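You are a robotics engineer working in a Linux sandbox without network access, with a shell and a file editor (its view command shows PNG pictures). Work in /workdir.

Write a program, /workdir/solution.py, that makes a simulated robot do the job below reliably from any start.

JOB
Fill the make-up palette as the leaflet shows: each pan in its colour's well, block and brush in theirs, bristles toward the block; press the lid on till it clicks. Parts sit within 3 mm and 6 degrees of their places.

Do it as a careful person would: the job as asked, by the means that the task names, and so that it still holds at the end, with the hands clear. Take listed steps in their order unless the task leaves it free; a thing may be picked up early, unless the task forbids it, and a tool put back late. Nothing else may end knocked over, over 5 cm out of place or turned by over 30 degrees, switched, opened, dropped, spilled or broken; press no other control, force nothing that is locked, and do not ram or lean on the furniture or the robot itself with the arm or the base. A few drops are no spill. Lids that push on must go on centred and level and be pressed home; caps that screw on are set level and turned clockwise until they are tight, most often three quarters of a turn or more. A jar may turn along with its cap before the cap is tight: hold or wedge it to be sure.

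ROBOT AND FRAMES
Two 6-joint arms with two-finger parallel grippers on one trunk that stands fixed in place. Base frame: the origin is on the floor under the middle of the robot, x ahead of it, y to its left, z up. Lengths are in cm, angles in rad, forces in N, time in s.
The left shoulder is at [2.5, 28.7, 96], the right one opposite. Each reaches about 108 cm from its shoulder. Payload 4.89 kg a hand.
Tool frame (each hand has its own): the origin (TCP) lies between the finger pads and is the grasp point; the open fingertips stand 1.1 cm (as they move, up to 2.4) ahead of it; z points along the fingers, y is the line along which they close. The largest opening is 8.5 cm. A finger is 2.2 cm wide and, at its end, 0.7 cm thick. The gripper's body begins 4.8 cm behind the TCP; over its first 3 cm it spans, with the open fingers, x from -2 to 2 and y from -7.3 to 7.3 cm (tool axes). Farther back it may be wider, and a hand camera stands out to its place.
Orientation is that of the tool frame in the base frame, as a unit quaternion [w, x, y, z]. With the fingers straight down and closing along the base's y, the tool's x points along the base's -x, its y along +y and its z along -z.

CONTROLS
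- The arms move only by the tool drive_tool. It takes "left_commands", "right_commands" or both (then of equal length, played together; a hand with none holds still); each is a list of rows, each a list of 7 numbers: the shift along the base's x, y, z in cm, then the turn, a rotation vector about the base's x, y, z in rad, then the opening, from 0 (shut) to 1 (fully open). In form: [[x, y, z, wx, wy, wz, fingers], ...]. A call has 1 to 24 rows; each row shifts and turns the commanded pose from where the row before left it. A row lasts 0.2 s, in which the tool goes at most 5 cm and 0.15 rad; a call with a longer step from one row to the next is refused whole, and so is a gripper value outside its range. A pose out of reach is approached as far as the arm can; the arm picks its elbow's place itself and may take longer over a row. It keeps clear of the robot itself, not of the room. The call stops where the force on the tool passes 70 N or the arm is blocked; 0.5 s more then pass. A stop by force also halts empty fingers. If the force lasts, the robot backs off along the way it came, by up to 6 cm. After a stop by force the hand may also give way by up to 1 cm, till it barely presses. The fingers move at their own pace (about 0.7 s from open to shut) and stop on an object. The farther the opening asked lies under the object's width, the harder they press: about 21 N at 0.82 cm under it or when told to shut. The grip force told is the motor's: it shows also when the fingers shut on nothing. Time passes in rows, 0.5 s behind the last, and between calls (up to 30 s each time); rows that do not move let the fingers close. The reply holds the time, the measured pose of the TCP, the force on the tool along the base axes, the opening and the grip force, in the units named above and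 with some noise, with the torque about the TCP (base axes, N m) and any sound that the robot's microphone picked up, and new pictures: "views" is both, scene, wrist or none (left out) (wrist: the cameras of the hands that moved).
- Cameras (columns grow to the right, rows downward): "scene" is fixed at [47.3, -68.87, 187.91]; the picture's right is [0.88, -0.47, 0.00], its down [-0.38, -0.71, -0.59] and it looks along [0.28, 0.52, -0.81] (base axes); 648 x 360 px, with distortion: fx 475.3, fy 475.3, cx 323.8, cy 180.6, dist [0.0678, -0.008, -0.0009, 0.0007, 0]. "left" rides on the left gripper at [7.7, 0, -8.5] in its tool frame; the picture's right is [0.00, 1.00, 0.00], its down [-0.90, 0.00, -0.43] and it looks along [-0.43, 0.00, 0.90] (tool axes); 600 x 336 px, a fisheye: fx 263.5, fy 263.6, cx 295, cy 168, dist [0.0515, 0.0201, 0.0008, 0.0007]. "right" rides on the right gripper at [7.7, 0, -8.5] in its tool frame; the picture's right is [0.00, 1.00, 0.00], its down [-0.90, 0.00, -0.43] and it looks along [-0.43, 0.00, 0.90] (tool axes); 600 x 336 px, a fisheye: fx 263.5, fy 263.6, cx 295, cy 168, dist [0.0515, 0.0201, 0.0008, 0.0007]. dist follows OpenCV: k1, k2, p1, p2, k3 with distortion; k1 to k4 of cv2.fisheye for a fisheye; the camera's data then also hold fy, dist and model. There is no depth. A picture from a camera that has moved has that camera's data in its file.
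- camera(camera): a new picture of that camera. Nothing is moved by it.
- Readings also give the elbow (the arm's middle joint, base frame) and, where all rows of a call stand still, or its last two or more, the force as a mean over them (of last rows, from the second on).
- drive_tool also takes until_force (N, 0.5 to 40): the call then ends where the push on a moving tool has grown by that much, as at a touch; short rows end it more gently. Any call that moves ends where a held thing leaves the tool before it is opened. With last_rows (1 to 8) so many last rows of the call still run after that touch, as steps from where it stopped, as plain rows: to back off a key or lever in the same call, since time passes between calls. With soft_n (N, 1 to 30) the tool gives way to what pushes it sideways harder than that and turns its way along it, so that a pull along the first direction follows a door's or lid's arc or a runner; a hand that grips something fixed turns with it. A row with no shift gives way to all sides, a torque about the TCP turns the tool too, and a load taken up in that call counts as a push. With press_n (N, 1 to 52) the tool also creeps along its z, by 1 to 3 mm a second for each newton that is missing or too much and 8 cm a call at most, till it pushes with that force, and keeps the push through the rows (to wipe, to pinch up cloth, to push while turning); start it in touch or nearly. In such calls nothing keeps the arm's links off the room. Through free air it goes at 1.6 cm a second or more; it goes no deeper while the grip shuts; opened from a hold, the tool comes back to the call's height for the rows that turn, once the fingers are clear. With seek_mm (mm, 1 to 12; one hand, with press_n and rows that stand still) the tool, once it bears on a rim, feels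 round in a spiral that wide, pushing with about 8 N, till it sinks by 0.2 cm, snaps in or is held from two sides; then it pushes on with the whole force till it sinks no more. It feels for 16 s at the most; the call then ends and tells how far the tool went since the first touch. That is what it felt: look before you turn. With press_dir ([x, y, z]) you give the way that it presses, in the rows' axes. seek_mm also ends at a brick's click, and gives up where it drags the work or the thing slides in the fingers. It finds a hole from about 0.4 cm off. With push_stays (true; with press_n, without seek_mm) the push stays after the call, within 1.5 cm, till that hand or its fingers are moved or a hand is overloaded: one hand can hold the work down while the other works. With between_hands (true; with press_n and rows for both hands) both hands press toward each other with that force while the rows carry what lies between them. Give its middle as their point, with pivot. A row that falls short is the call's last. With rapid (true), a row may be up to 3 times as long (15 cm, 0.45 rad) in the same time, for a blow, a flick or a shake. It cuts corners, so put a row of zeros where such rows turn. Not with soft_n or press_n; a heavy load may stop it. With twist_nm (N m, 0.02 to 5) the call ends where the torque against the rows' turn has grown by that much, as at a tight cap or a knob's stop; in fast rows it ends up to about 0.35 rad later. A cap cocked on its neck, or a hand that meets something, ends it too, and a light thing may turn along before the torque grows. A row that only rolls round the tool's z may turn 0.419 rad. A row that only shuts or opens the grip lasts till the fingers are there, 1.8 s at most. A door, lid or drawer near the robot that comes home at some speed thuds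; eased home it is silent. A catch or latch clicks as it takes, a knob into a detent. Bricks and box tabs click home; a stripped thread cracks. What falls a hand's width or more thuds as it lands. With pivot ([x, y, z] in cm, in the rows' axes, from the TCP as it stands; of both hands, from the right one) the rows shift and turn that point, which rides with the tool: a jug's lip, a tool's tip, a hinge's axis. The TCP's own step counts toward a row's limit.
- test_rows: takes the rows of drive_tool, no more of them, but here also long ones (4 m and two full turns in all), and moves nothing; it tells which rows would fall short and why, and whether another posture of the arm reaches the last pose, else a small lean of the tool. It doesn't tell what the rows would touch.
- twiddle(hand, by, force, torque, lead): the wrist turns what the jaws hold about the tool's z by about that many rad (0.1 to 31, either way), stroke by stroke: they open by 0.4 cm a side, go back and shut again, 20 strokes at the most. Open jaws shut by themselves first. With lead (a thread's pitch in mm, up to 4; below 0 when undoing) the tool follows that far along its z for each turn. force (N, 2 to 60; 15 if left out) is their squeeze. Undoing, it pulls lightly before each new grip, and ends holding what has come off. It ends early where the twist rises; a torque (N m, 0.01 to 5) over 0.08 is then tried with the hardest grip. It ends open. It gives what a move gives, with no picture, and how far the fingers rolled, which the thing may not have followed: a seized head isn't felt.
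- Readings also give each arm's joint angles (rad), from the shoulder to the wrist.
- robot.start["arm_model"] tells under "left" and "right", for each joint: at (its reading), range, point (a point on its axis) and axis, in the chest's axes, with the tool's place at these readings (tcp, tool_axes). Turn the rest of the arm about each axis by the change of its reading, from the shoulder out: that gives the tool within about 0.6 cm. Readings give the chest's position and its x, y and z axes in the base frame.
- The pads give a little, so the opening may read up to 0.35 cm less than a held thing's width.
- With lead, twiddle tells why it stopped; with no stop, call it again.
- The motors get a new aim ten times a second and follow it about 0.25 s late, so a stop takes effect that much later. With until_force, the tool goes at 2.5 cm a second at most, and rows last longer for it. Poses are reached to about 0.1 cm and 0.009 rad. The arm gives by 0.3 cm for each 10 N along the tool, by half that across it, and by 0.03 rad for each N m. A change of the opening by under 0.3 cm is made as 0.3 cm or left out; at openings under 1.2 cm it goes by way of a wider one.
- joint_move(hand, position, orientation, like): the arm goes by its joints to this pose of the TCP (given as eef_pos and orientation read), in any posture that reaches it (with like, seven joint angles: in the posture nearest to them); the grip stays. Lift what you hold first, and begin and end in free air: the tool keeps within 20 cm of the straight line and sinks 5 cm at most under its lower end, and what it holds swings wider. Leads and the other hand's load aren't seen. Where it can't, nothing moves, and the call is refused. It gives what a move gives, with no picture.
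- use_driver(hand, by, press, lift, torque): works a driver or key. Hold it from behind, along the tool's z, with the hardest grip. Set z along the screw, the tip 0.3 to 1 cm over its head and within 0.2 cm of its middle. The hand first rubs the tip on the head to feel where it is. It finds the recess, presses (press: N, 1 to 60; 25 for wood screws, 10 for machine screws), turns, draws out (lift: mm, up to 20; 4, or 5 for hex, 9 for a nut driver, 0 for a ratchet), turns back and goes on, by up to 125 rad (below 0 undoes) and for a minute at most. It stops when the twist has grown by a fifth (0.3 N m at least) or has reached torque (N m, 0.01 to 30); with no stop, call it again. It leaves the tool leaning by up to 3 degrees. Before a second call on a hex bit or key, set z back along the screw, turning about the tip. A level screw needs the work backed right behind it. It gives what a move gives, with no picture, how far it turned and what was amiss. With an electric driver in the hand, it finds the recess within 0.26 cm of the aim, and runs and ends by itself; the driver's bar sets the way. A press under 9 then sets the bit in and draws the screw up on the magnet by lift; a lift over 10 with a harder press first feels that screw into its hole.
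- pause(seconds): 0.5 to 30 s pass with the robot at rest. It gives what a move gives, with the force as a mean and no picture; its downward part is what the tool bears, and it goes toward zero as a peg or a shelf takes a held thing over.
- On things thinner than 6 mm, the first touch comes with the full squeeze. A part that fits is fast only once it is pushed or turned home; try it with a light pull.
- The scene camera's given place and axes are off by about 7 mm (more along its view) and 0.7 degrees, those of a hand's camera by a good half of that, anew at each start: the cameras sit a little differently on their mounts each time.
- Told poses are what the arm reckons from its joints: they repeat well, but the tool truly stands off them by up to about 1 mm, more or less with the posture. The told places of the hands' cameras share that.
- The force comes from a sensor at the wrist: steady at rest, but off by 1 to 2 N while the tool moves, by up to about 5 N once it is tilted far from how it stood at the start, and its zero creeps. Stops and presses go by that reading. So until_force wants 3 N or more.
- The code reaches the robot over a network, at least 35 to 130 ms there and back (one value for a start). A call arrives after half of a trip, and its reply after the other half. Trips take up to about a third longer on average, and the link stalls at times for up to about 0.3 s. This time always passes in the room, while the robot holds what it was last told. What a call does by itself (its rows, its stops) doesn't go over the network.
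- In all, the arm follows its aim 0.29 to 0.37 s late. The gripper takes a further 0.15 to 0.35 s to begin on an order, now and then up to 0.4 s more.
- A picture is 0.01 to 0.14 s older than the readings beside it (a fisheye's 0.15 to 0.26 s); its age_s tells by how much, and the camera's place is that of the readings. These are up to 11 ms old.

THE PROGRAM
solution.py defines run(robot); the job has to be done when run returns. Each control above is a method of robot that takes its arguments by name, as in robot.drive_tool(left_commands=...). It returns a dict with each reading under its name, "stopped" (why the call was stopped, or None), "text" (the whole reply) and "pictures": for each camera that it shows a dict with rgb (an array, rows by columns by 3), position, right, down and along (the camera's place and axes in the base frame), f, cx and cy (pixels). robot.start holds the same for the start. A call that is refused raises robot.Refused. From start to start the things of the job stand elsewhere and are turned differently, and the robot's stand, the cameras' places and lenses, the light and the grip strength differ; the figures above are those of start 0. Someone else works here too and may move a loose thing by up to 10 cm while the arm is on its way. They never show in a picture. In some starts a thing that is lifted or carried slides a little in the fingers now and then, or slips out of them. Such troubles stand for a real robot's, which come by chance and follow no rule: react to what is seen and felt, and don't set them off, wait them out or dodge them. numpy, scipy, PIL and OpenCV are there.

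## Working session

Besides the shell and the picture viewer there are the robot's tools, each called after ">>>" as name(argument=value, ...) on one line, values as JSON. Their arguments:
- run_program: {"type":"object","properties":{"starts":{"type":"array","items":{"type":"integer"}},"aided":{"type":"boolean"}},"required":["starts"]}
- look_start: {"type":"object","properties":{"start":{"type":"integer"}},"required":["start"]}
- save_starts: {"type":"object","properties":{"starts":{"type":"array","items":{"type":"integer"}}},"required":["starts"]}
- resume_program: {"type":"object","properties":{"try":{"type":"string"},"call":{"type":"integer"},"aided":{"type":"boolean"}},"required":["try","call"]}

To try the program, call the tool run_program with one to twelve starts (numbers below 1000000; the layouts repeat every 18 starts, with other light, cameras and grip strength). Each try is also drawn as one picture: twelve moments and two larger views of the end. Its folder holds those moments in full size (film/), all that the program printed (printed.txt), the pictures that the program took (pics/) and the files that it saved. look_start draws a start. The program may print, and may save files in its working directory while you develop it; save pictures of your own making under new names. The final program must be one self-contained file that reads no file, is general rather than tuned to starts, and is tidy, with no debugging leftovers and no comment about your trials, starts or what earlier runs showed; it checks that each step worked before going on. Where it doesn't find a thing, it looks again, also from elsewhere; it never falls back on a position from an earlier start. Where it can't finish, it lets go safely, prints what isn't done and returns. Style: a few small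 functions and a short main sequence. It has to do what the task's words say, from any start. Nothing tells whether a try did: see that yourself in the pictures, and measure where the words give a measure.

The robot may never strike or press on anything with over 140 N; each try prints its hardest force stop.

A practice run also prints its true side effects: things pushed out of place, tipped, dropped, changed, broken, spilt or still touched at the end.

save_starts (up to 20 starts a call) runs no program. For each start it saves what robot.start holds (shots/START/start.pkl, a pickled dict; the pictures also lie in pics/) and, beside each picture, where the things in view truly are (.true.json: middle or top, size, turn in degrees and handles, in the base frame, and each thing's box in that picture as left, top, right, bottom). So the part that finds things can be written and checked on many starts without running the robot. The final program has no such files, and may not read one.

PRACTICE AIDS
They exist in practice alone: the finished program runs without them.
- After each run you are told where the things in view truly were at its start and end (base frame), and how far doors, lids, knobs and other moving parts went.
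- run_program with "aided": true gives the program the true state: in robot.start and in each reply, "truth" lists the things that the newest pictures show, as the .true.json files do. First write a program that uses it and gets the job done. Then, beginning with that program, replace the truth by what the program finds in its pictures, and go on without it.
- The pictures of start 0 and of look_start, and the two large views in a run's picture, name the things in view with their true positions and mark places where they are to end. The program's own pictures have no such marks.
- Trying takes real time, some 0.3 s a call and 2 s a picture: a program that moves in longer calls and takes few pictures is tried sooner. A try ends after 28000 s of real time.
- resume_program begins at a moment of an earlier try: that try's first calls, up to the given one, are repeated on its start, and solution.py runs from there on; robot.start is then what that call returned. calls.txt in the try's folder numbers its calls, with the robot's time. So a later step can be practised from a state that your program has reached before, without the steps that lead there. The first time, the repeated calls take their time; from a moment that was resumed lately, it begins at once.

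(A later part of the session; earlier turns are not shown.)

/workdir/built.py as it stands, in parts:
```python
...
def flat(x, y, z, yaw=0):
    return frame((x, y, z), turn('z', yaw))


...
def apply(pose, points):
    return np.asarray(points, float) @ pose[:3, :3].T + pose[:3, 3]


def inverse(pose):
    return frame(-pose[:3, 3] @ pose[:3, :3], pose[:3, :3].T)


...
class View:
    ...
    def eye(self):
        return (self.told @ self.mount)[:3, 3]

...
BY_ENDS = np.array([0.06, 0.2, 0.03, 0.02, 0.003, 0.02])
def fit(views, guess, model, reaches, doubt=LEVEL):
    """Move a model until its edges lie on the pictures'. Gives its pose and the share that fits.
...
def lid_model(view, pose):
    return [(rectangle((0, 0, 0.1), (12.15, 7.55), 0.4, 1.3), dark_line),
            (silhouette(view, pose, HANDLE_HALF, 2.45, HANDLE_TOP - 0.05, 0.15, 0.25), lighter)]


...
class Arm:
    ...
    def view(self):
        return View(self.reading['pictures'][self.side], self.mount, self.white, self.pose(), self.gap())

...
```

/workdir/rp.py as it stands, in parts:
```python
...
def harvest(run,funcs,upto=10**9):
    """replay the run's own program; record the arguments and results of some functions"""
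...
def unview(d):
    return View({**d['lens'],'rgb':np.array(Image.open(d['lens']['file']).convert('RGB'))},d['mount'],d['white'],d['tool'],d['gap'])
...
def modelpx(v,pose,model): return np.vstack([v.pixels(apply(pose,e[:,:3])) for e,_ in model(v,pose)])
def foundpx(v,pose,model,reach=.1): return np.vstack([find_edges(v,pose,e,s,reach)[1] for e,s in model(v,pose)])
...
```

```bash
cd /workdir/src; cat e_plan.py
```

```text
# ------------------------------------------------------------------- planning

# `tool` is the tool in the thing's frame once it is held, `skew` how the thing turns as the fingers shut,
# `deeper` how much farther down the fingers should go if nothing stops them, `tip` how it is turned to be put down.
Grip = namedtuple('Grip', 'tool skew width opening deeper cost tip', defaults=[np.eye(4)])
Stance = namedtuple('Stance', 'cost arm grip pose')
Move = namedtuple('Move', 'cost arm name grip source target final')
HOVER, POISE = 3.2, 2.0  # how far above a thing the empty hand stops to look, and above its target a held thing
BRUSH_LENGTH = BRISTLE_TIP + SIZE['brush'][0] / 2


def make_grips(yaw, centre, height, width, cost, twist=0, roll=0, tilts=range(0, 41, 5)):
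    """One way to hold a thing, at all tilts. The fingertips' lowest corner is at `height`."""
    spread = width / np.cos(np.radians(twist)) + 2.2 * abs(np.tan(np.radians(twist))) + 0.02 * abs(roll)
    deeper = 0.25 * (0.8 < height < 1)
    height += (spread / 2 + 0.7) * abs(np.sin(np.radians(roll)))
    skew = frame((*centre, 0.6), turn('ZX', (twist, roll))) @ flat(-centre[0], -centre[1], -0.6)
    for tilt, play in itertools.product(tilts, (1.3, 0.9, 0.5)):
        axes, corner = tool_axes(0, tilt), np.array([0.026 * tilt - 1.1, 0, height])
        tool = flat(*centre, 0, yaw) @ frame(corner - axes @ (1.1, 0, tip_length(width)), axes)
        strain = 0.02 * tilt + 0.05 * max(tilt - 20, 0) + 0.06 * abs(twist) + 0.45 * abs(roll)
        yield Grip(tool, skew, width, spread + play, deeper, cost + strain + {1.3: 0, 0.9: 0.3, 0.5: 1.8}[play])


@cache
def grips(name, purpose):
    """The ways to hold a thing, easiest first: to 'seat' it, to 'shift' it, or to 'roll' it by a quarter turn."""
    length, width, top = SIZE[name]
    if name in TUMBLED:
        angle, heights = (86, (0.3, 0.7)) if name == UPTURNED else (70, (1.5, 1.9))
        tip = frame((top / 2, 0, 0), turn('y', -angle)) @ flat(length / 2, 0, 0)
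        return [grip._replace(tip=tip) for height in heights
                for grip in make_grips(180, (0.5, 0), height, width, height, tilts=(angle - 58, angle - 50))]
    if purpose == 'roll':
        return [grip._replace(tip=frame((0, 0, 0.74), turn('x', -68 * side)) @ flat(0, 0, -0.5)) for side in (1, -1)
                for grip in make_grips(90 * side, (1.1, -0.73 * side), 0.17, BRUSH_LENGTH, 0, tilts=[10])]
    if name == 'lid':
        ways = [(0, (0, 0), 2.6, 2 * HANDLE_HALF[1], 0), (90, (0, 0), 2.6, 2 * HANDLE_HALF[0], 2)]
        if DEV.get('ends'): ways = ways[1:]  # dev
    elif name == 'brush' and purpose == 'seat':
        ways = [(yaw, (0.43, 0), 0.2, width, 0) for yaw in (0, 180)]
    elif name == 'brush':
        ways = [(yaw, (along, 0), 0.2, width, 0.3 * abs(along), twist, roll) for yaw in (0, 180)
                for along in np.arange(-2, 3) * 0.65 for twist in (-35, -20, 0, 20, 35) for roll in (-15, 0, 15)]
        ways += [(yaw, (along, 0), 0.9, width, 3 + abs(along)) for yaw in (0, 180) for along in (-1.3, 0, 1.3)]
        ways += [(90 * side, (1.1, aside * side), 0.2, BRUSH_LENGTH, 2.5 + 2 * abs(aside))
                 for side in (1, -1) for aside in (-0.5, 0, 0.35, 0.7)]
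    elif purpose == 'seat':
        ways = [(0, (0, 0), 0.58, width, 0), (0, (0, 0), 0.95, width, 4 if name in PANS else 1.5)]
    else:
        ways = [(0, (along, 0), height, width, 2 * abs(along) + 4 * (height > 0.9), twist)
                for along in (-0.7, 0, 0.7) for height in (0.3, 0.95) for twist in (-20, 0, 20)]
    return sorted((grip for way in ways for grip in make_grips(*way)), key=lambda grip: grip.cost)


def variants(name, pose):
    return [pose @ flat(0, 0, 0, yaw) for yaw in range(0, 360, SAME_AFTER[name])]


def cheapest(options):
    return min(filter(None, options), key=lambda option: option.cost, default=None)


def finger_room(scene, name, tool, grip, opening):
    """The hand's least distance from other things, with the fingers open and shut."""
    return scene.clearance(apply(tool, np.vstack([hand_points(opening), hand_points(grip.width)])), but=name)


def stance(arm, name, pose, grip, taking, banned=()):
    """How the arm best takes the thing at a pose with this grip, or lets it go there."""
    options = []
    for variant in variants(name, pose):
        tool = variant @ grip.skew @ grip.tool if taking else variant @ grip.tool
        tried = any(np.abs(tool - other).max() < 0.2 for other in banned)
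        if not tried and arm.reaches(tool) and arm.reaches(raised(tool, HOVER)):
            room = finger_room(arm.scene, name, tool, grip, grip.opening if taking else grip.width + 0.5)
            if room > -0.15:
                winding = abs(arm.angles(tool)[0] - arm.heading(tool)) / 200
                options.append(Stance(np.interp(room, (-0.15, 0.05, 0.5), (12, 2.7, 0)) + winding, arm, grip, variant))
    return cheapest(options)


def direct(name, pose, endings, banned=()):
    """The best single move from a pose into the thing's place."""
    best = None
    for end in endings:
        if not best or end.cost + end.grip.cost < best.cost:
            start = stance(end.arm, name, pose, end.grip, True, banned)
            if start:
                move = Move(end.grip.cost + start.cost + end.cost, end.arm, name, end.grip, start.pose, end.pose, True)
                best = cheapest([best, move])
    return best


def bare_poses(arms, name):
    """Where a thing can be put down with room all round: the lid by the case, a part where both arms reach well."""
    scene, yaw = arms[0].scene, yaw_of(arms[0].scene.poses['case'])
    if name == 'lid':
        under, wanted = apply(flat(0, 0, 0, yaw), grid(12, 7.5, 1.5)), 2.5
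        anchors, turns = [scene.poses['case'][:3, 3]], [0]
    else:
        under, wanted = np.zeros(3), 6
        anchors, turns = [arm.shoulder for arm in arms], range(0, SAME_AFTER[name], 30)
    points = scene.spots[:, None] + under.reshape(-1, 3)
    room = np.min([scene.obstacles(other, points.reshape(-1, 3)) for other in scene.poses if other != name], axis=0)
    stretch = np.max([np.linalg.norm(scene.spots[:, :2] - anchor[:2], axis=1) for anchor in anchors], axis=0)
    spot = scene.spots[np.argmin(stretch + 12 * np.maximum(wanted - room.reshape(points.shape[:2]).min(1), 0))]
    return [flat(*spot, yaw + more) for more in turns]


def relay(arms, name, endings, banned, purpose='shift'):
    """The best move to a bare spot from where a second move ends in the thing's place."""
    scene, stops, best = arms[0].scene, bare_poses(arms, name), None
    onward = [1.5 + getattr(direct(name, stop, endings), 'cost', 20) for stop in stops]
    for grip, arm in itertools.product(grips(name, purpose), arms):
        if best and grip.cost + min(onward) > best.cost:
            break
        start = stance(arm, name, scene.poses[name], grip, True, banned)
        for stop, later in zip(stops, onward):
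            end = start and stance(arm, name, stop @ grip.tip, grip, False)
            if end:
                cost = grip.cost + start.cost + end.cost + later
                best = cheapest([best, Move(cost, arm, name, grip, start.pose, end.pose, False)])
    return best


def plan(arms, name, banned):
    """The next move of a thing: into its place, or to a spot from where that is easier."""
    scene = arms[0].scene
    endings = [end for grip in grips(name, 'seat') for arm in arms
               if (end := stance(arm, name, scene.seat(name), grip, False))]
    best, easiest = None, min((end.cost + end.grip.cost for end in endings), default=0)
    lies_free = name in scene.poses and lean_of(scene.poses[name]) < 12 and not scene.on_case(name)
    if lies_free and not endings:
        raise Trouble(f'the place of the {name} is blocked')
    if scene.shape(name) in TUMBLED:
        best = relay(arms, scene.shape(name), [], banned, 'roll')
    else:
        if lies_free and name in scene.toppled:
            best = relay(arms, name, endings, banned, 'roll')
        elif lies_free:
            best = direct(name, scene.poses[name], endings, banned)
        if not best or best.final and best.cost > easiest + 2 and name != 'lid':
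            best = cheapest([best, relay(arms, name, endings, banned)])
    if not best:
        raise Trouble(f'no way to take the {name}')
    return best
```

```bash
cd /workdir/src; cat f_steps.py
```

```text
# ---------------------------------------------------------------------- looking

def middle(pose):
    return pose[:3, 3].copy()


def locate_case(robot, arm):
    """Find the case from afar, then from close by."""
    scene = arm.scene
    table = plane((85, 5), (30, 45), scene.height + PLATE_TOP, 0.3)
    score, pose = search_case(View(robot.camera(camera='scene')['pictures']['scene']), table, range(-180, 180, 3))
    for centre in [middle(pose)] * int(score > 0.45) + [(80, y, scene.height) for y in (10, -10, 30)]:
        view = arm.look(centre, 26)
        score, pose = search_case(view, plane(centre, (26, 26), scene.height + PLATE_TOP, 0.25), range(-180, 180, 3))
        pose, share = fit([view], pose, case_model(), (0.8, 0.5, 0.3, 0.2), SPACE)
        log('case', f'{score:.2f} {share:.2f}', pstr(pose), terr('case', pose))  # dev
        if share > 0.7:
            scene.poses['case'] = flat(*middle(pose), yaw_of(pose))
            scene.height = pose[2, 3]
            return
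    raise Trouble('the case is not to be seen')


def feel_height(arms):
    """Touch the case's plate between its wells, which tells the table's height."""
    scene = arms[0].scene
    spot = apply(scene.poses['case'], (-2.8, 2.2 * np.sign(np.sin(np.radians(yaw_of(scene.poses['case'])))), PLATE_TOP))
    for arm, grip in itertools.product(arms, make_grips(0, (0, 0), 0, 0, 0)):
        high, low = (raised(flat(*spot) @ grip.tool, by) for by in (3, -2.5))
        if arm.reaches(high) and arm.reaches(low):
            arm.opening = 0.0
            arm.go(high)
            felt = arm.lower(low, 4, 0.15)
            arm.drive([], rest=2)
            height = apply(arm.pose(), hand_points(0))[:, 2].min() - PLATE_TOP
            log('height', height, scene.height, arm.side, arm.angles(low).round(), arm.reading[arm.side + '_contact_force'])  # dev
            arm.drive([raised(arm.pose(), 3)])
            if felt and height < scene.height + 2.5:
                scene.height = scene.poses['case'][2, 3] = height
                return
            break
    raise Trouble('the case was not felt where it was seen')


def overlook(arm, closely=False):
    """Pictures of this arm's side of the table."""
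    near = ((8, 20), (8, 35), (-3, 36), (-16, 35), (-16, 20), (-3, 20)) if closely else ()
    views = []
    for ahead, aside in ((-12, 27), (5, 27)) + near:
        with suppress(Trouble):
            point = middle(arm.scene.poses['case']) + (ahead, aside * arm.outward, 0)
            views.append(arm.look(point, *((18, 0, 15) if (ahead, aside) in near else (27,))))
    return views


def tune_camera(arm):
    """Learn how the hand's camera sits, and the colour of the light, from far and near pictures of the empty case."""
    scene, views, close = arm.scene, overlook(arm), []
    for yaw, tilt in ((-50, 0), (0, 25), (50, 0), (25, 15), (-25, 15), (0, 0)):
        close.append(arm.look(middle(scene.poses['case']), 20, yaw * arm.outward, tilt))
        if len(close) >= 3:
            mount, case, agreeing = calibrate(views + close, scene.poses['case'])
            log('mount', arm.side, mstr(mount), pstr(case), terr('case', case), len(agreeing))  # dev
            if len(agreeing) >= 4 and close[-1] in agreeing:
                arm.mount, scene.poses['case'] = mount, case
                arm.white = plate_colour([view for view in close if view in agreeing], case)
                return
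    raise Trouble(f'the {arm.side} camera could not be tuned')


def set_up(robot, arms):
    """Measure the table and the cameras against the case; begin anew if the case is moved meanwhile."""
    for _ in range(5):
        try:
            locate_case(robot, arms[0])
            feel_height(arms)
            for arm in arms:
                tune_camera(arm)
            return
        except Trouble as trouble:
            print(f'Once more: {trouble}.')
            log('TROUBLE', trouble)  # dev
    raise Trouble('the table could not be measured')


def find_case(arm):
    """Look at the case from above, and around for it if it has been moved. Gives the last view."""
    scene, last = arm.scene, arm.scene.poses['case']
    for ahead, aside in ((0, 0), (-15, 0), (-5, 15), (-5, -15), (0, 0)):
        view = arm.look(middle(scene.poses['case']), 22)
        if scene.follow('case', view):
            return view
        centre = middle(last) + (ahead, aside, 0)
        around = plane(centre, (28, 28), scene.height + PLATE_TOP, 0.25)
        score, pose = search_case(arm.look(centre, 30), around, yaw_of(last) + np.arange(-60, 61, 2))
        log('case', f'{score:.2f}', pstr(pose), terr('case', pose))  # dev
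        if score > 0.3:
            scene.poses['case'] = pose
    raise Trouble('the case is not to be seen')


def circle_case(arm):
    """Pictures of the case from three sides, matched to each other."""
    scene = arm.scene
    views = [find_case(arm)]
    case = scene.poses['case']
    for yaw in (-50, 50):
        view = arm.look(middle(case), 22, yaw, 10)
        if not scene.follow('case', view):
            raise Trouble('the case is not where it was')
        view.mount = inverse(view.told) @ case @ inverse(scene.poses['case']) @ view.told @ view.mount
        views.append(view)
        scene.poses['case'] = case
    return views


def look_closely(arms, name):
    """Search for a thing from five sides, where a hand may have left it."""
    scene = arms[0].scene
    for trace in scene.traces.get(name, ()):
        point, views = np.r_[trace[:2], scene.height + 2], []
        arm = min(arms, key=lambda arm: np.linalg.norm(arm.shoulder - point))
        for yaw, tilt in ((-75, 0), (-35, 28), (0, -15), (35, 28), (75, 0)):
            with suppress(Trouble):
                views.append(arm.look(point, 21, yaw, tilt))
        if len(views) > 1 and scene.find_fallen(views, point, name):
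            scene.traces[name] = [middle(scene.poses[scene.shape(name)])]
            return


def survey(arms, closely):
    """Look over the whole table anew: which parts sit in the case, and where everything else lies."""
    scene = arms[0].scene
    around = circle_case(arms[0])
    views = [arms[0].look(middle(scene.poses['case']) - (17, 0, 0), 27)] + around
    views += overlook(arms[0], closely) + overlook(arms[1], closely)
    scene.find_fixtures(views)
    if not scene.find_lid(views):
        look_closely(arms, 'lid')
    if not scene.on_case('lid'):
        scene.seated = {name for name in PARTS if scene.sits(name, around)}
        for name in scene.missing():
            scene.forget(name)
        scores = scene.find_parts(views, (20, 29), scene.missing())
        for name in scene.missing():
            if closely or scores.get(name, 0) < 0.5 or name in LIKE_METAL:
                look_closely(arms, name)


# ------------------------------------------------------------ taking and placing

def nearest(name, pose, other):
    """Of the poses that look alike, the one most like another."""
    return min(variants(name, pose), key=lambda variant: np.abs(variant - other)[:3, :3].sum())


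def aim(move):
    """Hover over the thing and look at it closely. Gives its pose, or None if the grip no longer fits."""
    arm, name, grip, scene = move.arm, move.name, move.grip, move.arm.scene
    near = [other for other in scene.missing() if other in scene.poses.keys() - scene.askew
            and distance(scene.poses[other], move.source) < 6 and not scene.on_case(other)]

    def hover():
        arm.opening = min(grip.opening / FULL_OPENING, 1)
        return arm.go(raised(move.source @ grip.skew @ grip.tool, HOVER), picture=True)

    def seen(view):
        return name in scene.find_parts([view], (11, 11), near) or scene.follow(name, view) or name in scene.askew

    def room(source):
        return finger_room(scene, name, source @ grip.skew @ grip.tool, grip, grip.opening)

    if not seen(hover()):
        if not seen(arm.look(middle(move.source), 20)):
            raise Trouble(f'the {name} is not where it was')
        hover()
    source = nearest(name, scene.poses[name], move.source)
    change = np.abs(source - move.source)
    log(' aim', mstr(inverse(move.source) @ source), f'room {room(source):.2f}')  # dev
    fits = room(source) > min(room(move.source) - 0.1, 0.05)
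    return source if fits and change.max() < 0.8 and change[:3, :3].max() < 0.2 else None


def take(move, source, banned):
    """Go down round the thing and shut the fingers. Gives its pose in the tool's frame."""
    arm, grip = move.arm, move.grip
    tool = source @ grip.skew @ grip.tool
    arm.drive(arm.line(arm.pose(), raised(tool, 1.5), 1), rest=1)
    arm.lower(raised(tool, -grip.deeper), 4, 0.25)
    log(' down', mstr(inverse(tool) @ arm.pose()), bool(arm.reading['stopped']), arm.reading[arm.side + '_contact_force'])  # dev
    if arm.pose()[2, 3] < tool[2, 3] + 0.25:
        arm.set_gap(grip.width - 0.9)
        log(' gap', arm.gap(), arm.reading[arm.side + '_finger_force'], arm.reading[arm.side + '_contact_force'])  # dev
        if arm.holds(grip.width):
            held = inverse(grip.tool)
            held[[0, 2], 3] = (inverse(arm.pose()) @ source @ grip.skew)[[0, 2], 3]
            return held
        arm.set_gap(grip.opening)
    banned.append(tool)
    arm.drive([raised(arm.pose(), HOVER)])
    raise Trouble(f'the fingers did not get round the {move.name}')


def in_hand(view, name, held):
    """The thing's pose in the tool's frame; it may have slid along the pads or turned between them."""
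    doubt = (BY_ENDS if abs(held[1, 0]) > 0.7 else BY_SIDES) * (1, 1, 8 if name == 'lid' else 1, 1, 1, 1)
    pose, share = fit([view], view.tool @ held, held_model(name), (0.5, 0.3, 0.15, 0.1), doubt)
    log(' held', f'{share:.2f}', mstr(inverse(view.tool @ held) @ pose), terr(name, pose), 'gap', view.gap)  # dev
    return inverse(view.tool) @ pose if share > 0.5 else held


def check_hold(move):
    if not move.arm.holds(move.grip.width):
        raise Trouble(f'the {move.name} slipped out')


def touch_down(move, tool, start=None):
    """Lower the held thing till it meets something. Gives how far above a pose of the tool that was."""
    arm = move.arm
    if start:
        arm.drive(arm.line(arm.pose(), raised(tool, start), 1), rest=1)
    check_hold(move)
    arm.lower(raised(tool, -1), 4, 0.12)
    log(' in', mstr(flat(*-tool[:3, 3]) @ arm.pose() @ frame(axes=tool[:3, :3].T)), bool(arm.reading['stopped']), arm.reading[arm.side + '_contact_force'])  # dev
    check_hold(move)
    return arm.pose()[2, 3] - tool[2, 3]


def sink(move, tool):
    """Where the held thing rests on a rim, feel for the opening. Tells whether it is all the way down."""
    if move.arm.pose()[2, 3] - tool[2, 3] < RIM[move.name] - 0.28:
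        return True
    for spiral in ((0.04, 0.2), (0.16, 0.35)):
        move.arm.rub(tool, *spiral)
        if touch_down(move, tool) < RIM[move.name] - 0.16:
            return True
    return False


def insert(move, view, target, held):
    """Lower the held thing into its place. Gives whether it went in, and how it is thought to hang.

    One picture can't tell a slide down the pads from one along them; the height of the first touch does.
    """
    name = move.name
    tool = target @ inverse(in_hand(view, name, held))
    short = touch_down(move, tool, RIM[name] + 0.7)
    slide = short - (0.05 if name == 'brush' and short < 0.6 else RIM[name])
    if 0.12 < slide < 0.6:
        held = inverse(view.tool) @ raised(view.tool @ held, -slide)
        tool = target @ inverse(in_hand(view, name, held))
        touch_down(move, tool, RIM[name] + 0.4)
    return sink(move, tool) and (name != 'lid' or press_home(move.arm, tool)), held


def set_down(move, held):
    """Carry the thing over its target, look at both, and lower it. Gives the target."""
    arm, name, scene, target = move.arm, move.name, move.arm.scene, move.target
    for _ in range(3):
        sabotage(move, raised(target @ inverse(held), POISE))  # dev
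        view = arm.go(raised(target @ inverse(held), POISE), HEADROOM + 1.5 * (name in ('lid', STANDING)), picture=True)
        check_hold(move)
        if not move.final:
            down = touch_down(move, target @ inverse(in_hand(view, name, held))) < (1.7 if name == 'brush' else 0.9)
        elif scene.follow('case', view, [(view.tool @ held, np.add(SIZE[name], 0.3))] * (name != 'lid')):
            target, arm.clicked = nearest(name, scene.seat(name), target), False
            down, held = insert(move, view, target, held)
        else:
            raise Trouble('the case is not where it was')
        if down:
            return target
    raise Trouble(f'the {name} does not go in')


def press_home(arm, tool):
    """Press the lid down till it clicks."""
    for force in (25, 38):
        arm.lower(raised(tool, -3.5), force, 0.17)
        log(' press', mstr(flat(*-tool[:3, 3]) @ arm.pose() @ frame(axes=tool[:3, :3].T)), arm.clicked, arm.reading[arm.side + '_contact_force'])  # dev
        if arm.clicked:
            return True
    return False


def let_go(arm, grip):
    arm.set_gap(grip.width + 0.5)
    arm.drive(arm.line(arm.pose(), raised(arm.pose(), HOVER), 1.2), rest=3, picture=True)
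    return arm.view()


def put_back(move, tool):
    """Lay what the hand still holds down where it was taken from, or else right below."""
    arm = move.arm
    if arm.holds(move.grip.width):
        with suppress(Trouble):
            arm.go(raised(tool, HOVER))
        arm.lower(raised(arm.pose(), -8), 4, 0.25)
    let_go(arm, move.grip)


def trail(start, end):
    """Where a thing that was lost on the way is likely to lie: somewhat behind the hand."""
    way = middle(end) - middle(start)
    shares = np.minimum(np.array([4.5, 12]) / (distance(start, end) + 0.1), 1)
    return [middle(end) - share * way for share in shares[:1 + (distance(start, end) > 8)]]


def carry(move, name, source, held):
    """Bring the held thing to its target and let go there; if that fails, put it back."""
    arm, scene, taken_at = move.arm, move.arm.scene, move.arm.pose()
    scene.forget(name)
    if name == 'brush' and 1.12 < arm.gap() < 1.3:
        scene.toppled[name] = name
        move = move._replace(target=source, final=False) if move.final else move
    try:
        pose = set_down(move, held) @ inverse(move.grip.tip)
        view = let_go(arm, move.grip)
    except Trouble:
        put_back(move, taken_at)
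        scene.poses[name], scene.traces[name] = source, trail(taken_at, arm.pose())
        raise
    scene.traces[name] = [middle(pose)]
    if move.name == UPTURNED:
        scene.toppled[name] = STANDING
        if DEV.pop('forget', 0): raise Trouble('test')  # dev
    if move.name != STANDING:
        scene.poses[scene.shape(name)] = pose
    if move.final:
        scene.seated.add(name)
        if name != 'lid' and not (scene.follow('case', view) and scene.sits(name, [view])):
            raise Trouble(f'the {name} does not sit in its place')


def shift(arms, name, banned):
    """Make the thing's next move: into its place, or to where it is easier to take."""
    scene = arms[0].scene
    if scene.shape(name) not in scene.poses:
        raise Trouble(f'the {name} is not to be seen')
    pretend(scene, name)  # dev
    move = plan(arms, name, banned)
    log('MOVE', name, move.name * (move.name != name), desc(move))  # dev
    scene.traces.setdefault(name, [middle(move.source)])
    source = aim(move)
    if source is not None:
        carry(move, name, source, take(move, source, banned))


def next_thing(scene, failures):
    """First whatever has fallen on the case, uppermost first; then the leaflet's order. What keeps failing waits."""
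    def urgency(name):
        shape = scene.shape(name)
        return failures[name] // 4, -scene.poses[shape][2, 3] if scene.on_case(shape) else 0

    if DEV.get('only'): return next((n for n in DEV['only'] if n not in scene.seated), 'done')  # dev
    return 'lid' if scene.on_case('lid') else min(scene.missing() or ['lid'], key=urgency)


def check_filled(arm):
    if DEV.get('only'): return  # dev
    views = circle_case(arm)
    amiss = [name for name in PARTS if not arm.scene.sits(name, views)]
    if amiss:
        raise Trouble(f'not in place: {", ".join(amiss)}')


def fill(arms):
    """Move one thing after another. After any trouble the whole table is looked over."""
    scene, banned, failures, troubled = arms[0].scene, defaultdict(list), Counter(), True
    for _ in range(120):
        name = next_thing(scene, failures)
        if 'lid' in scene.seated or failures[name] >= 8:
            return
        if name == 'done': return  # dev
        if sum(failures.values()) >= DEV.get('abort', 9): return log('NOTE abort')  # dev
        try:
            if troubled or scene.shape(name) not in scene.poses:
                survey(arms, closely=bool(scene.sightings) and failures[name] % 2 == 0)
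                name, troubled = next_thing(scene, failures), False
            elif name == 'lid' and not scene.on_case('lid'):
                check_filled(arms[0])
            shift(arms, name, banned[name])
        except Trouble as trouble:
            print(f'Once more: {trouble}.')
            log('TROUBLE', trouble)  # dev
            failures[name] += 1
            troubled = True


def run(robot):
    robot = Recorder(robot)  # dev
    scene = Scene()
    arms = [Arm(robot, side, scene) for side in ('left', 'right')]
    arms[0].partner, arms[1].partner = arms[1], arms[0]
    try:
        set_up(robot, arms)
        fill(arms)
    except Trouble as trouble:
        print(f'Stopped: {trouble}.')
    except Exception:  # dev
        log(traceback.format_exc()); print(traceback.format_exc())  # dev
    for arm in arms:
        with suppress(Trouble):
            arm.park()
    undone = [name for name in PARTS + ['lid'] if name not in scene.seated]
    print('Not in place: ' + ', '.join(undone) if undone else 'The palette is filled and shut.')
```

```bash
cd /workdir; ls runs | tail -20; cat rp.py; python3 lg.py '025*' 'held|in |press|MOVE|follow'
```

```text
023_start96
023_start97
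024_start100
024_start101
024_start102
024_start103
024_start104
024_start105
024_start106
024_start107
024_start108
024_start109
024_start98
024_start99
025_start0
025_start13
025_start17
025_start2
025_start5
025_start9
from tl import *
import tl,os,re
def load(run):
    d=f'/workdir/runs/{run}'; f=open(d+'/calls.pkl','rb'); C=[]
    while True:
        try: C.append(pickle.load(f))
        except EOFError: break
    pics=sorted(glob.glob(d+'/pics/*.png'),key=lambda p:int(os.path.basename(p).split('_')[0]))
    pics=[p for p in pics if not os.path.basename(p).startswith('000')]; i=0
    for n,(name,kw,r) in enumerate(C):
        for k,p in r['pictures'].items():
            if n==0: p['file']=f'{d}/pics/000_{k}.png'
            else:
                p['file']=pics[i]; i+=1; assert p['file'].endswith(k+'.png'),(n,k,p['file'])
    return C
def full(r):
    for p in r['pictures'].values():
        if p['rgb'] is None: p['rgb']=np.array(Image.open(p['file']).convert('RGB'))
    return r
class Done(BaseException): pass
class Replay:
    class Refused(Exception): pass
    def __init__(s,C,upto=10**9): s.C=C; s.i=0; s.start=full(C[0][2]); s.upto=min(upto,len(C)-1)
    def __getattr__(s,name):
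        def call(**kw):
            s.i+=1
            if s.i>s.upto: raise Done()
            return full(s.C[s.i][2])
        return call
def source(run):
    """the run's own program as a module dict"""
    g={}; exec(compile(open(f'/workdir/runs/{run}/solution.py').read(),'sol','exec'),g); return g
def harvest(run,funcs,upto=10**9):
    """replay the run's own program; record the arguments and results of some functions"""
    import copy
    g=source(run); g['DEV']['quiet']=True; out=[]
    def wrapf(name,f):
        def w(*a,**k):
            rec=dict(f=name,n=g['DEV']['n'],truth=dict(g['DEV']['truth']),args=[pack(x) for x in a]); out.append(rec)
            r=f(*a,**k); rec['res']=pack(r); rec['after']=[pack(x) for x in a if type(x).__name__=='Scene']; return r
        return w
    def pack(x):
        t=type(x).__name__
        if t=='View': return dict(view=1,lens={**x.lens,'rgb':None},mount=x.mount.copy(),white=x.white,tool=x.tool,gap=x.gap)
        if t=='Scene': return dict(scene=1,poses={k:v.copy() for k,v in x.poses.items()},seated=set(x.seated),height=x.height)
        if t=='Move': return dict(move=1,side=x.arm.side,grip=x.grip._asdict(),source=x.source,target=x.target,final=x.final,scene=pack(x.arm.scene))
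        if t=='Arm': return x.side
        if isinstance(x,np.ndarray): return x.copy()
        if isinstance(x,list): return [pack(y) for y in x]
        return x
    for n in funcs: g[n]=wrapf(n,g[n])
    try: g['run'](Replay(load(run),upto))
    except Done: pass
    return out
def unview(d):
    return View({**d['lens'],'rgb':np.array(Image.open(d['lens']['file']).convert('RGB'))},d['mount'],d['white'],d['tool'],d['gap'])
def unscene(d):
    s=Scene(); s.poses=dict(d['poses']); s.seated=set(d['seated']); s.height=d['height']; return s
def draw(v,items,c,r=45,k=4,text=''):
    M=np.array([[-k,0,k*(r+c[0])],[0,-k,k*(r+c[1])]],float); im=cv2.warpAffine(v.rgb,M,(2*r*k,2*r*k),flags=cv2.INTER_CUBIC).clip(0,255).astype(np.uint8)
    for px,col in items:
        for p in px: cv2.circle(im,tuple(np.round((M@[*p,1])*8).astype(int)),9,col,-1,cv2.LINE_AA,3)
    cv2.putText(im,text,(3,14),0,.5,(255,255,0),1)
    return im
def modelpx(v,pose,model): return np.vstack([v.pixels(apply(pose,e[:,:3])) for e,_ in model(v,pose)])
def foundpx(v,pose,model,reach=.1): return np.vstack([find_edges(v,pose,e,s,reach)[1] for e,s in model(v,pose)])
if __name__=='__main__':
    for run in sys.argv[1:]:
        pickle.dump(harvest(run,['in_hand','follow_case','sits','aim','take_stock','set_down','take']),open(f'data/h{run}.pkl','wb'))
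== runs/025_start0/log.txt
42 116s lid  L5/-3>1c2.3 lid:0.69/-0.,0.01 g4.99 h0.66/-0.01 i0.36 i0.33 !HEARD snap press-0.03
== runs/025_start13/log.txt
28 76s lid  L5/5>0c2.3 g5.02 h0.69/-0. i0.09 !HEARD snap press-0.31
== runs/025_start17/log.txt
29 80s lid  L5/0>4c2.3 lid:0.66/-0.01,0. g4.99 i0.34 i0.33 !HEARD snap press0.19
== runs/025_start2/log.txt
28 80s lid  L-0/3>-1c2.1 lid:0.67/0.16,0.05 g5.01 i0.42 i0.37 i0.34 i0.09 !HEARD snap press-0.27
== runs/025_start5/log.txt
28 81s lid  L5/-4>4c2.2 lid:0.68/-0.,0. g5.0 h0.27/-0.03 i0.09 !HEARD snap press-0.23
== runs/025_start9/log.txt
28 80s lid  L10/3>-3c2.4 lid:0.68/-0.03,-0.03 g5.0 h0.37/-0.05 i0.12 !HEARD snap press-0.23
```

```bash
cd /workdir; cat tl.py; cat > t71.py <<'E'
from rp import *
ims=[]
for run in ['025_start0','025_start13','025_start17','025_start2','025_start5','025_start9']:
    H=harvest(run,['in_hand'])
    r=H[0]; v=unview(r['args'][0]); held=r['args'][2]
    t=r['truth'].get('lid')
    print(run,'held',held[:3,3].round(2),'res',(inverse(held)@r['res'])[:3,3].round(2), t and (t['centre'],t['yaw'],t.get('tilt')), (v.tool@held)[:3,3].round(2))
    for nm,d in (('cur',BY_ENDS*(1,1,8,1,1,1)),('z1',BY_ENDS),('small',np.array([0.06, 0.06, 0.03, 0.005, 0.003, 0.02]))):
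        pose,share=fit([v],v.tool@held,lid_model,(0.5,0.3,0.15,0.1),d)
        e=inverse(v.tool@held)@pose
        print('   ',nm,f'{share:.2f}',e[:3,3].round(2),np.degrees(Rotation.from_matrix(e[:3,:3]).as_rotvec()).round(1))
    im=cv2.resize(v.rgb.astype(np.uint8),None,fx=1.5,fy=1.5,interpolation=cv2.INTER_CUBIC)
    for p in modelpx(v,v.tool@held,lid_model): cv2.circle(im,tuple(np.round((p*1.5+.25)*8).astype(int)),9,(255,0,0),-1,cv2.LINE_AA,3)
    for p in foundpx(v,v.tool@held,lid_model,0.5): cv2.circle(im,tuple(np.round((p*1.5+.25)*8).astype(int)),9,(0,255,0),-1,cv2.LINE_AA,3)
    ims.append(im)
Image.fromarray(np.vstack([np.hstack(ims[i:i+2]) for i in (0,2,4)])).save('tmp/x.png')
E
python3 t71.py
```

```text
import sys,pickle,glob,numpy as np,cv2
from PIL import Image
G={}
def build():
    return '\n\n'.join(open(f).read() for f in sorted(glob.glob('/workdir/src/[a-z]_*.py'))+['/workdir/src/dev.py'])
exec(compile(build(),'built.py','exec'),globals())
open('/workdir/built.py','w').write(build())
def toolpose(r,side):
    w,x,y,z=r[side+'_orientation']; return frame(r[side+'_eef_pos'],Rotation.from_quat([x,y,z,w]).as_matrix())
def mk(r,side=None,mount=np.eye(4),white=200):
    side=side or list(r['pictures'])[0]
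    if side=='scene': return View(r['pictures'][side])
    return View(r['pictures'][side],mount,white,toolpose(r,side),r[side+'_finger_gap'])
def data(s): return pickle.load(open(f'/workdir/data/v{s}.pkl','rb'))
def truth(V):
    T={}
    for r in V.values():
        for t in r['truth']: T[t['name'].replace(' pan','').replace('palette ','').replace('blending ','').replace('lip ','').replace(' refill','')]=t
    return T
def sheet(ims,n,f='tmp/sheet.png'):
    ims=[np.clip(i,0,255).astype(np.uint8) for i in ims]; ims=[np.dstack([i]*3) if i.ndim==2 else i for i in ims]
    while len(ims)%n: ims.append(np.zeros_like(ims[0]))
    Image.fromarray(np.vstack([np.hstack(ims[i:i+n]) for i in range(0,len(ims),n)])).save('/workdir/'+f)
np.set_printoptions(suppress=True,linewidth=200)

def mkc(r,c):
    side=list(r['pictures'])[0]; return mk(r,side,c[side],c['w'+side])
def tpose(T,n):
    t=T[n]; p=flat(*t['centre'][:2],t['foot_top_z'][0],t['yaw'])
    return p@flat(0,-1.1,0,90) if n=='brush' else p
Once more: the left camera could not be tuned.
Not in place: black, brown, beige, white, pink, red, orange, yellow, purple, blue, teal, green, brush, block
025_start0 held [ 0.35 -0.    4.79] res [-0.01 -0.26  0.28] ([90.6, 4.7, 78.6], -89.0, 0) [90.51  4.71 76.86]
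    cur 0.66 [-0.01 -0.26  0.28] [-0.8  0.1  0.1]
    z1 0.70 [-0.03 -0.08  0.12] [0.  0.2 0.5]
    small 0.69 [-0.03 -0.07  0.12] [0.  0.2 0.5]
Not in place: black, brown, beige, white, pink, red, orange, yellow, purple, blue, teal, green, brush, block
025_start13 held [ 0.37 -0.    4.73] res [-0.   -0.16 -0.05] ([90.0, 6.9, 78.7], -90.0, 0) [90.05  7.04 76.88]
    cur 0.69 [-0.   -0.16 -0.05] [0.1 0.2 0.1]
    z1 0.79 [-0.01 -0.18 -0.01] [0.  0.2 0.1]
    small 0.78 [-0.01 -0.16 -0.03] [0.  0.2 0.1]
Not in place: black, brown, beige, white, pink, red, orange, yellow, purple, blue, teal, green, brush, block
025_start17 held [ 0.36 -0.    4.75] res [-0.06 -0.14  0.25] ([92.8, 10.2, 78.6], -85.0, 0) [92.8  10.23 76.75]
    cur 0.78 [-0.06 -0.14  0.25] [0.4 0.1 0.1]
    z1 0.70 [-0.05 -0.07  0.1 ] [0.2 0.2 0.1]
    small 0.70 [-0.05 -0.06  0.09] [0.1 0.2 0.1]
Not in place: black, brown, beige, white, pink, red, orange, yellow, purple, blue, teal, green, brush, block
025_start2 held [-0.08  0.    4.63] res [-0.01 -0.14  0.27] ([88.0, 10.3, 78.7], -91.0, 0) [87.9  10.24 76.94]
    cur 0.75 [-0.01 -0.14  0.27] [ 0.1  0.1 -0. ]
    z1 0.72 [ 0.02 -0.04  0.11] [-1.9  0.1  0.2]
    small 0.63 [ 0.01 -0.02  0.05] [-0.2  0.2  0. ]
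Not in place: black, brown, beige, white, pink, red, orange, yellow, purple, blue, teal, green, brush, block
025_start5 held [ 0.37 -0.    4.77] res [0. 0. 0.] ([93.3, 14.0, 78.7], -86.0, 0) [93.24 13.99 76.94]
    cur 0.27 [-0.03 -0.18  0.07] [-0.3  0.1 -0. ]
    z1 0.72 [-0.03 -0.14  0.02] [ 0.1  0.2 -0.1]
    small 0.72 [-0.03 -0.13  0.01] [ 0.1  0.2 -0.1]
Not in place: black, brown, beige, white, pink, red, orange, yellow, purple, blue, teal, green, brush, block
025_start9 held [0.73 0.   4.73] res [0. 0. 0.] ([92.6, 5.9, 78.6], 87.0, 1) [92.56  5.79 76.91]
    cur 0.37 [-0.05 -0.33  0.37] [ 0.   0.1 -0.4]
    z1 0.75 [ 0.12 -0.16  0.05] [ 0.1 -0.1  0.2]
    small 0.75 [ 0.12 -0.15  0.04] [ 0.1 -0.1  0.2]
```

View /workdir/tmp/x.png

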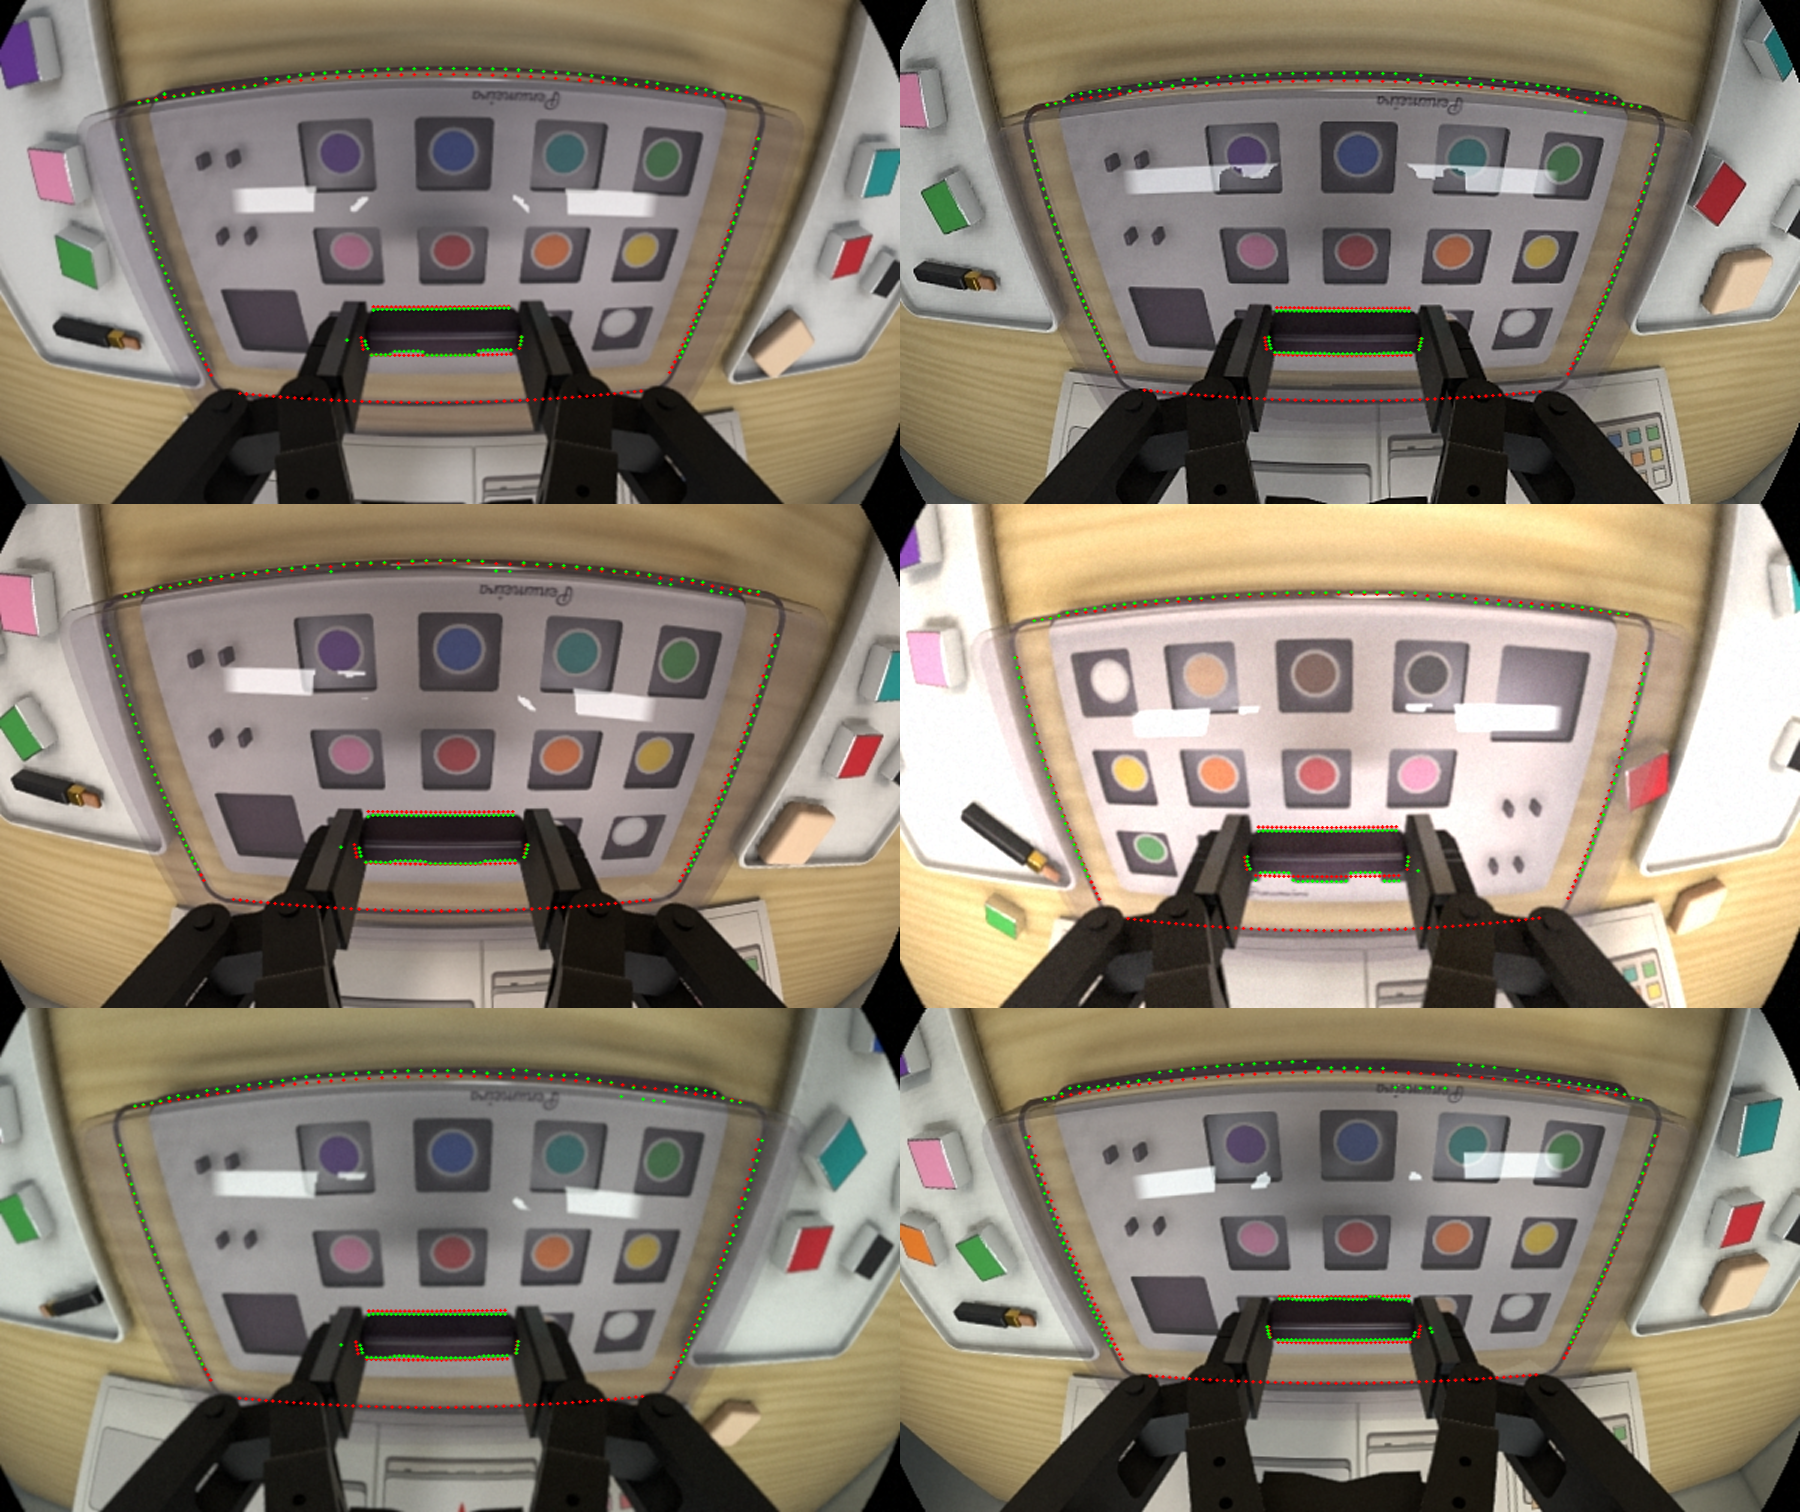

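```bash
cd /workdir; cat > t72.py <<'E'
from rp import *
import pickle,os
def held_lid(view, pose):
    (rim, line), handle = lid_model(view, pose)
    apart = np.abs(((apply(inverse(pose), view.eye()) - rim[:, :3]) * rim[:, 3:]).sum(1)) > 2.3
    return [(rim[apart], line), handle]
for run in ['025_start0','025_start13','025_start17','025_start2','025_start5','025_start9']:
    H=harvest(run,['in_hand'])
    r=H[0]; v=unview(r['args'][0]); held=r['args'][2]
    t=r['truth'].get('lid')
    print(run,t and (t['centre'],t['yaw'],t.get('tilt')), (v.tool@held)[:3,3].round(2))
    for nm,d in (('z8',BY_ENDS*(1,1,8,1,1,1)),('z1',BY_ENDS),('z8 noroll',np.array([0.06, 0.2, 0.24, 0.003, 0.003, 0.02]))):
      for off in (0,0.25,-0.25):
        pose,share=fit([v],v.tool@held@flat(0,off,0),held_lid,(0.5,0.3,0.15,0.1),d)
        e=inverse(v.tool@held)@pose
        print('   ',nm,off,f'{share:.2f}',e[:3,3].round(2),np.degrees(Rotation.from_matrix(e[:3,:3]).as_rotvec()).round(1),pose[:3,3].round(2))
E
python3 t72.py | grep -v 'Not in'
```

```text
Once more: the left camera could not be tuned.
025_start0 ([90.6, 4.7, 78.6], -89.0, 0) [90.51  4.71 76.86]
    z8 0 0.85 [-0.03 -0.09  0.18] [0.4 0.1 0.3] [90.42  4.74 77.04]
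    z8 0.25 0.85 [-0.03 -0.09  0.17] [0.5 0.1 0.3] [90.42  4.74 77.04]
    z8 -0.25 0.85 [-0.03 -0.1   0.18] [0.4 0.1 0.3] [90.42  4.74 77.04]
    z1 0 0.84 [-0.03  0.    0.08] [0.2 0.1 0.3] [90.52  4.74 76.95]
    z1 0.25 0.72 [-0.03  0.04  0.07] [0.2 0.1 0.3] [90.55  4.74 76.93]
    z1 -0.25 0.84 [-0.04 -0.02  0.1 ] [0.2 0.1 0.3] [90.49  4.74 76.96]
    z8 noroll 0 0.85 [-0.03 -0.1   0.17] [0.2 0.1 0.3] [90.41  4.74 77.03]
    z8 noroll 0.25 0.85 [-0.03 -0.09  0.16] [0.2 0.1 0.3] [90.42  4.74 77.03]
    z8 noroll -0.25 0.85 [-0.03 -0.1   0.17] [0.2 0.1 0.3] [90.41  4.74 77.03]
025_start13 ([90.0, 6.9, 78.7], -90.0, 0) [90.05  7.04 76.88]
    z8 0 0.59 [-0.03 -0.17  0.24] [0.6 0.1 0. ] [89.88  7.07 77.12]
    z8 0.25 0.61 [-0.03 -0.16  0.24] [0.6 0.1 0. ] [89.88  7.07 77.12]
    z8 -0.25 0.57 [-0.03 -0.18  0.25] [0.5 0.1 0. ] [89.87  7.07 77.13]
    z1 0 0.70 [-0.02  0.12  0.03] [0.2 0.1 0. ] [90.17  7.06 76.91]
    z1 0.25 0.70 [-0.02  0.14  0.03] [0.2 0.1 0. ] [90.18  7.06 76.91]
    z1 -0.25 0.69 [-0.02  0.11  0.04] [0.2 0.1 0. ] [90.15  7.06 76.92]
    z8 noroll 0 0.34 [-0.03 -0.2   0.23] [0.1 0.1 0. ] [89.85  7.07 77.11]
    z8 noroll 0.25 0.36 [-0.03  0.06  0.08] [0.  0.1 0.1] [90.11  7.07 76.95]
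    z8 noroll -0.25 0.27 [-0.03 -0.18  0.08] [0.  0.  0.1] [89.87  7.07 76.96]
025_start17 ([92.8, 10.2, 78.6], -85.0, 0) [92.8  10.23 76.75]
    z8 0 0.74 [-0.06 -0.15  0.25] [0.4 0.1 0.2] [92.64 10.27 77.  ]
    z8 0.25 0.76 [-0.06 -0.14  0.25] [0.4 0.1 0.2] [92.65 10.28 77.  ]
    z8 -0.25 0.72 [-0.06 -0.15  0.26] [0.4 0.1 0.2] [92.64 10.27 77.01]
    z1 0 0.72 [-0.04  0.18  0.02] [0.1 0.2 0.1] [92.97 10.28 76.77]
    z1 0.25 0.72 [-0.04  0.19  0.01] [0.1 0.2 0.1] [92.98 10.28 76.76]
    z1 -0.25 0.72 [-0.04  0.17  0.02] [0.1 0.2 0.1] [92.96 10.28 76.78]
    z8 noroll 0 0.69 [-0.06 -0.16  0.25] [0.1 0.1 0.2] [92.63 10.27 77.  ]
    z8 noroll 0.25 0.71 [-0.06 -0.15  0.24] [0.1 0.1 0.2] [92.64 10.27 77.  ]
    z8 noroll -0.25 0.64 [-0.06 -0.17  0.26] [0.1 0.1 0.1] [92.62 10.28 77.01]
025_start2 ([88.0, 10.3, 78.7], -91.0, 0) [87.9  10.24 76.94]
    z8 0 0.83 [-0.02  0.11  0.09] [-0.   0.1  0. ] [88.   10.25 77.03]
    z8 0.25 0.83 [-0.02  0.11  0.08] [0.  0.1 0. ] [88.01 10.25 77.02]
    z8 -0.25 0.78 [0.   0.09 0.09] [-0.2  0.1  0.1] [87.99 10.23 77.03]
    z1 0 0.82 [-0.03  0.14  0.05] [-0.1  0.   0. ] [88.03 10.26 76.99]
    z1 0.25 0.82 [-0.03  0.14  0.05] [-0.1  0.   0. ] [88.04 10.26 76.99]
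    z1 -0.25 0.82 [-0.03  0.13  0.05] [-0.1  0.   0. ] [88.03 10.26 76.99]
    z8 noroll 0 0.83 [-0.02  0.11  0.09] [-0.   0.1  0. ] [88.   10.25 77.03]
    z8 noroll 0.25 0.83 [-0.02  0.11  0.08] [0.  0.1 0. ] [88.01 10.25 77.02]
    z8 noroll -0.25 0.84 [-0.    0.1   0.09] [-0.   0.1  0.1] [88.   10.24 77.03]
025_start5 ([93.3, 14.0, 78.7], -86.0, 0) [93.24 13.99 76.94]
    z8 0 0.73 [-0.06 -0.17  0.25] [ 0.2  0.1 -0.5] [93.07 14.04 77.19]
    z8 0.25 0.65 [-0.05 -0.11  0.21] [ 0.2  0.1 -0.6] [93.13 14.04 77.14]
    z8 -0.25 0.65 [-0.06 -0.17  0.26] [ 0.2  0.1 -0.5] [93.06 14.03 77.19]
    z1 0 0.72 [-0.04  0.16  0.02] [-0.1  0.2 -0.5] [93.4  14.04 76.95]
    z1 0.25 0.72 [-0.04  0.17  0.01] [-0.1  0.2 -0.5] [93.41 14.04 76.95]
    z1 -0.25 0.72 [-0.04  0.15  0.02] [-0.2  0.2 -0.5] [93.38 14.03 76.96]
    z8 noroll 0 0.71 [-0.06 -0.16  0.24] [ 0.1  0.1 -0.6] [93.07 14.03 77.18]
    z8 noroll 0.25 0.68 [-0.05 -0.06  0.17] [ 0.   0.1 -0.6] [93.18 14.03 77.11]
    z8 noroll -0.25 0.60 [-0.05 -0.16  0.24] [ 0.1  0.1 -0.6] [93.08 14.03 77.18]
025_start9 ([92.6, 5.9, 78.6], 87.0, 1) [92.56  5.79 76.91]
    z8 0 0.49 [-0.04 -0.07  0.29] [ 0.7 -0.   0.1] [92.49  5.83 77.2 ]
    z8 0.25 0.70 [0.15 0.1  0.07] [ 0.3 -0.1 -0.3] [92.65  5.63 76.98]
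    z8 -0.25 0.49 [-0.04 -0.16  0.35] [ 0.5  0.  -0.1] [92.4   5.84 77.26]
    z1 0 0.72 [ 0.14 -0.18  0.03] [ 0.2 -0.1 -0.2] [92.37  5.66 76.93]
    z1 0.25 0.73 [ 0.14 -0.18  0.03] [ 0.3 -0.1 -0.2] [92.37  5.66 76.93]
    z1 -0.25 0.72 [ 0.14 -0.19  0.03] [ 0.2 -0.1 -0.2] [92.37  5.66 76.94]
    z8 noroll 0 0.70 [0.15 0.07 0.08] [ 0.1 -0.1 -0.2] [92.62  5.63 76.99]
    z8 noroll 0.25 0.70 [0.16 0.14 0.04] [ 0.1 -0.1 -0.2] [92.69  5.62 76.95]
    z8 noroll -0.25 0.69 [0.15 0.01 0.12] [ 0.1 -0.1 -0.3] [92.56  5.64 77.03]
```

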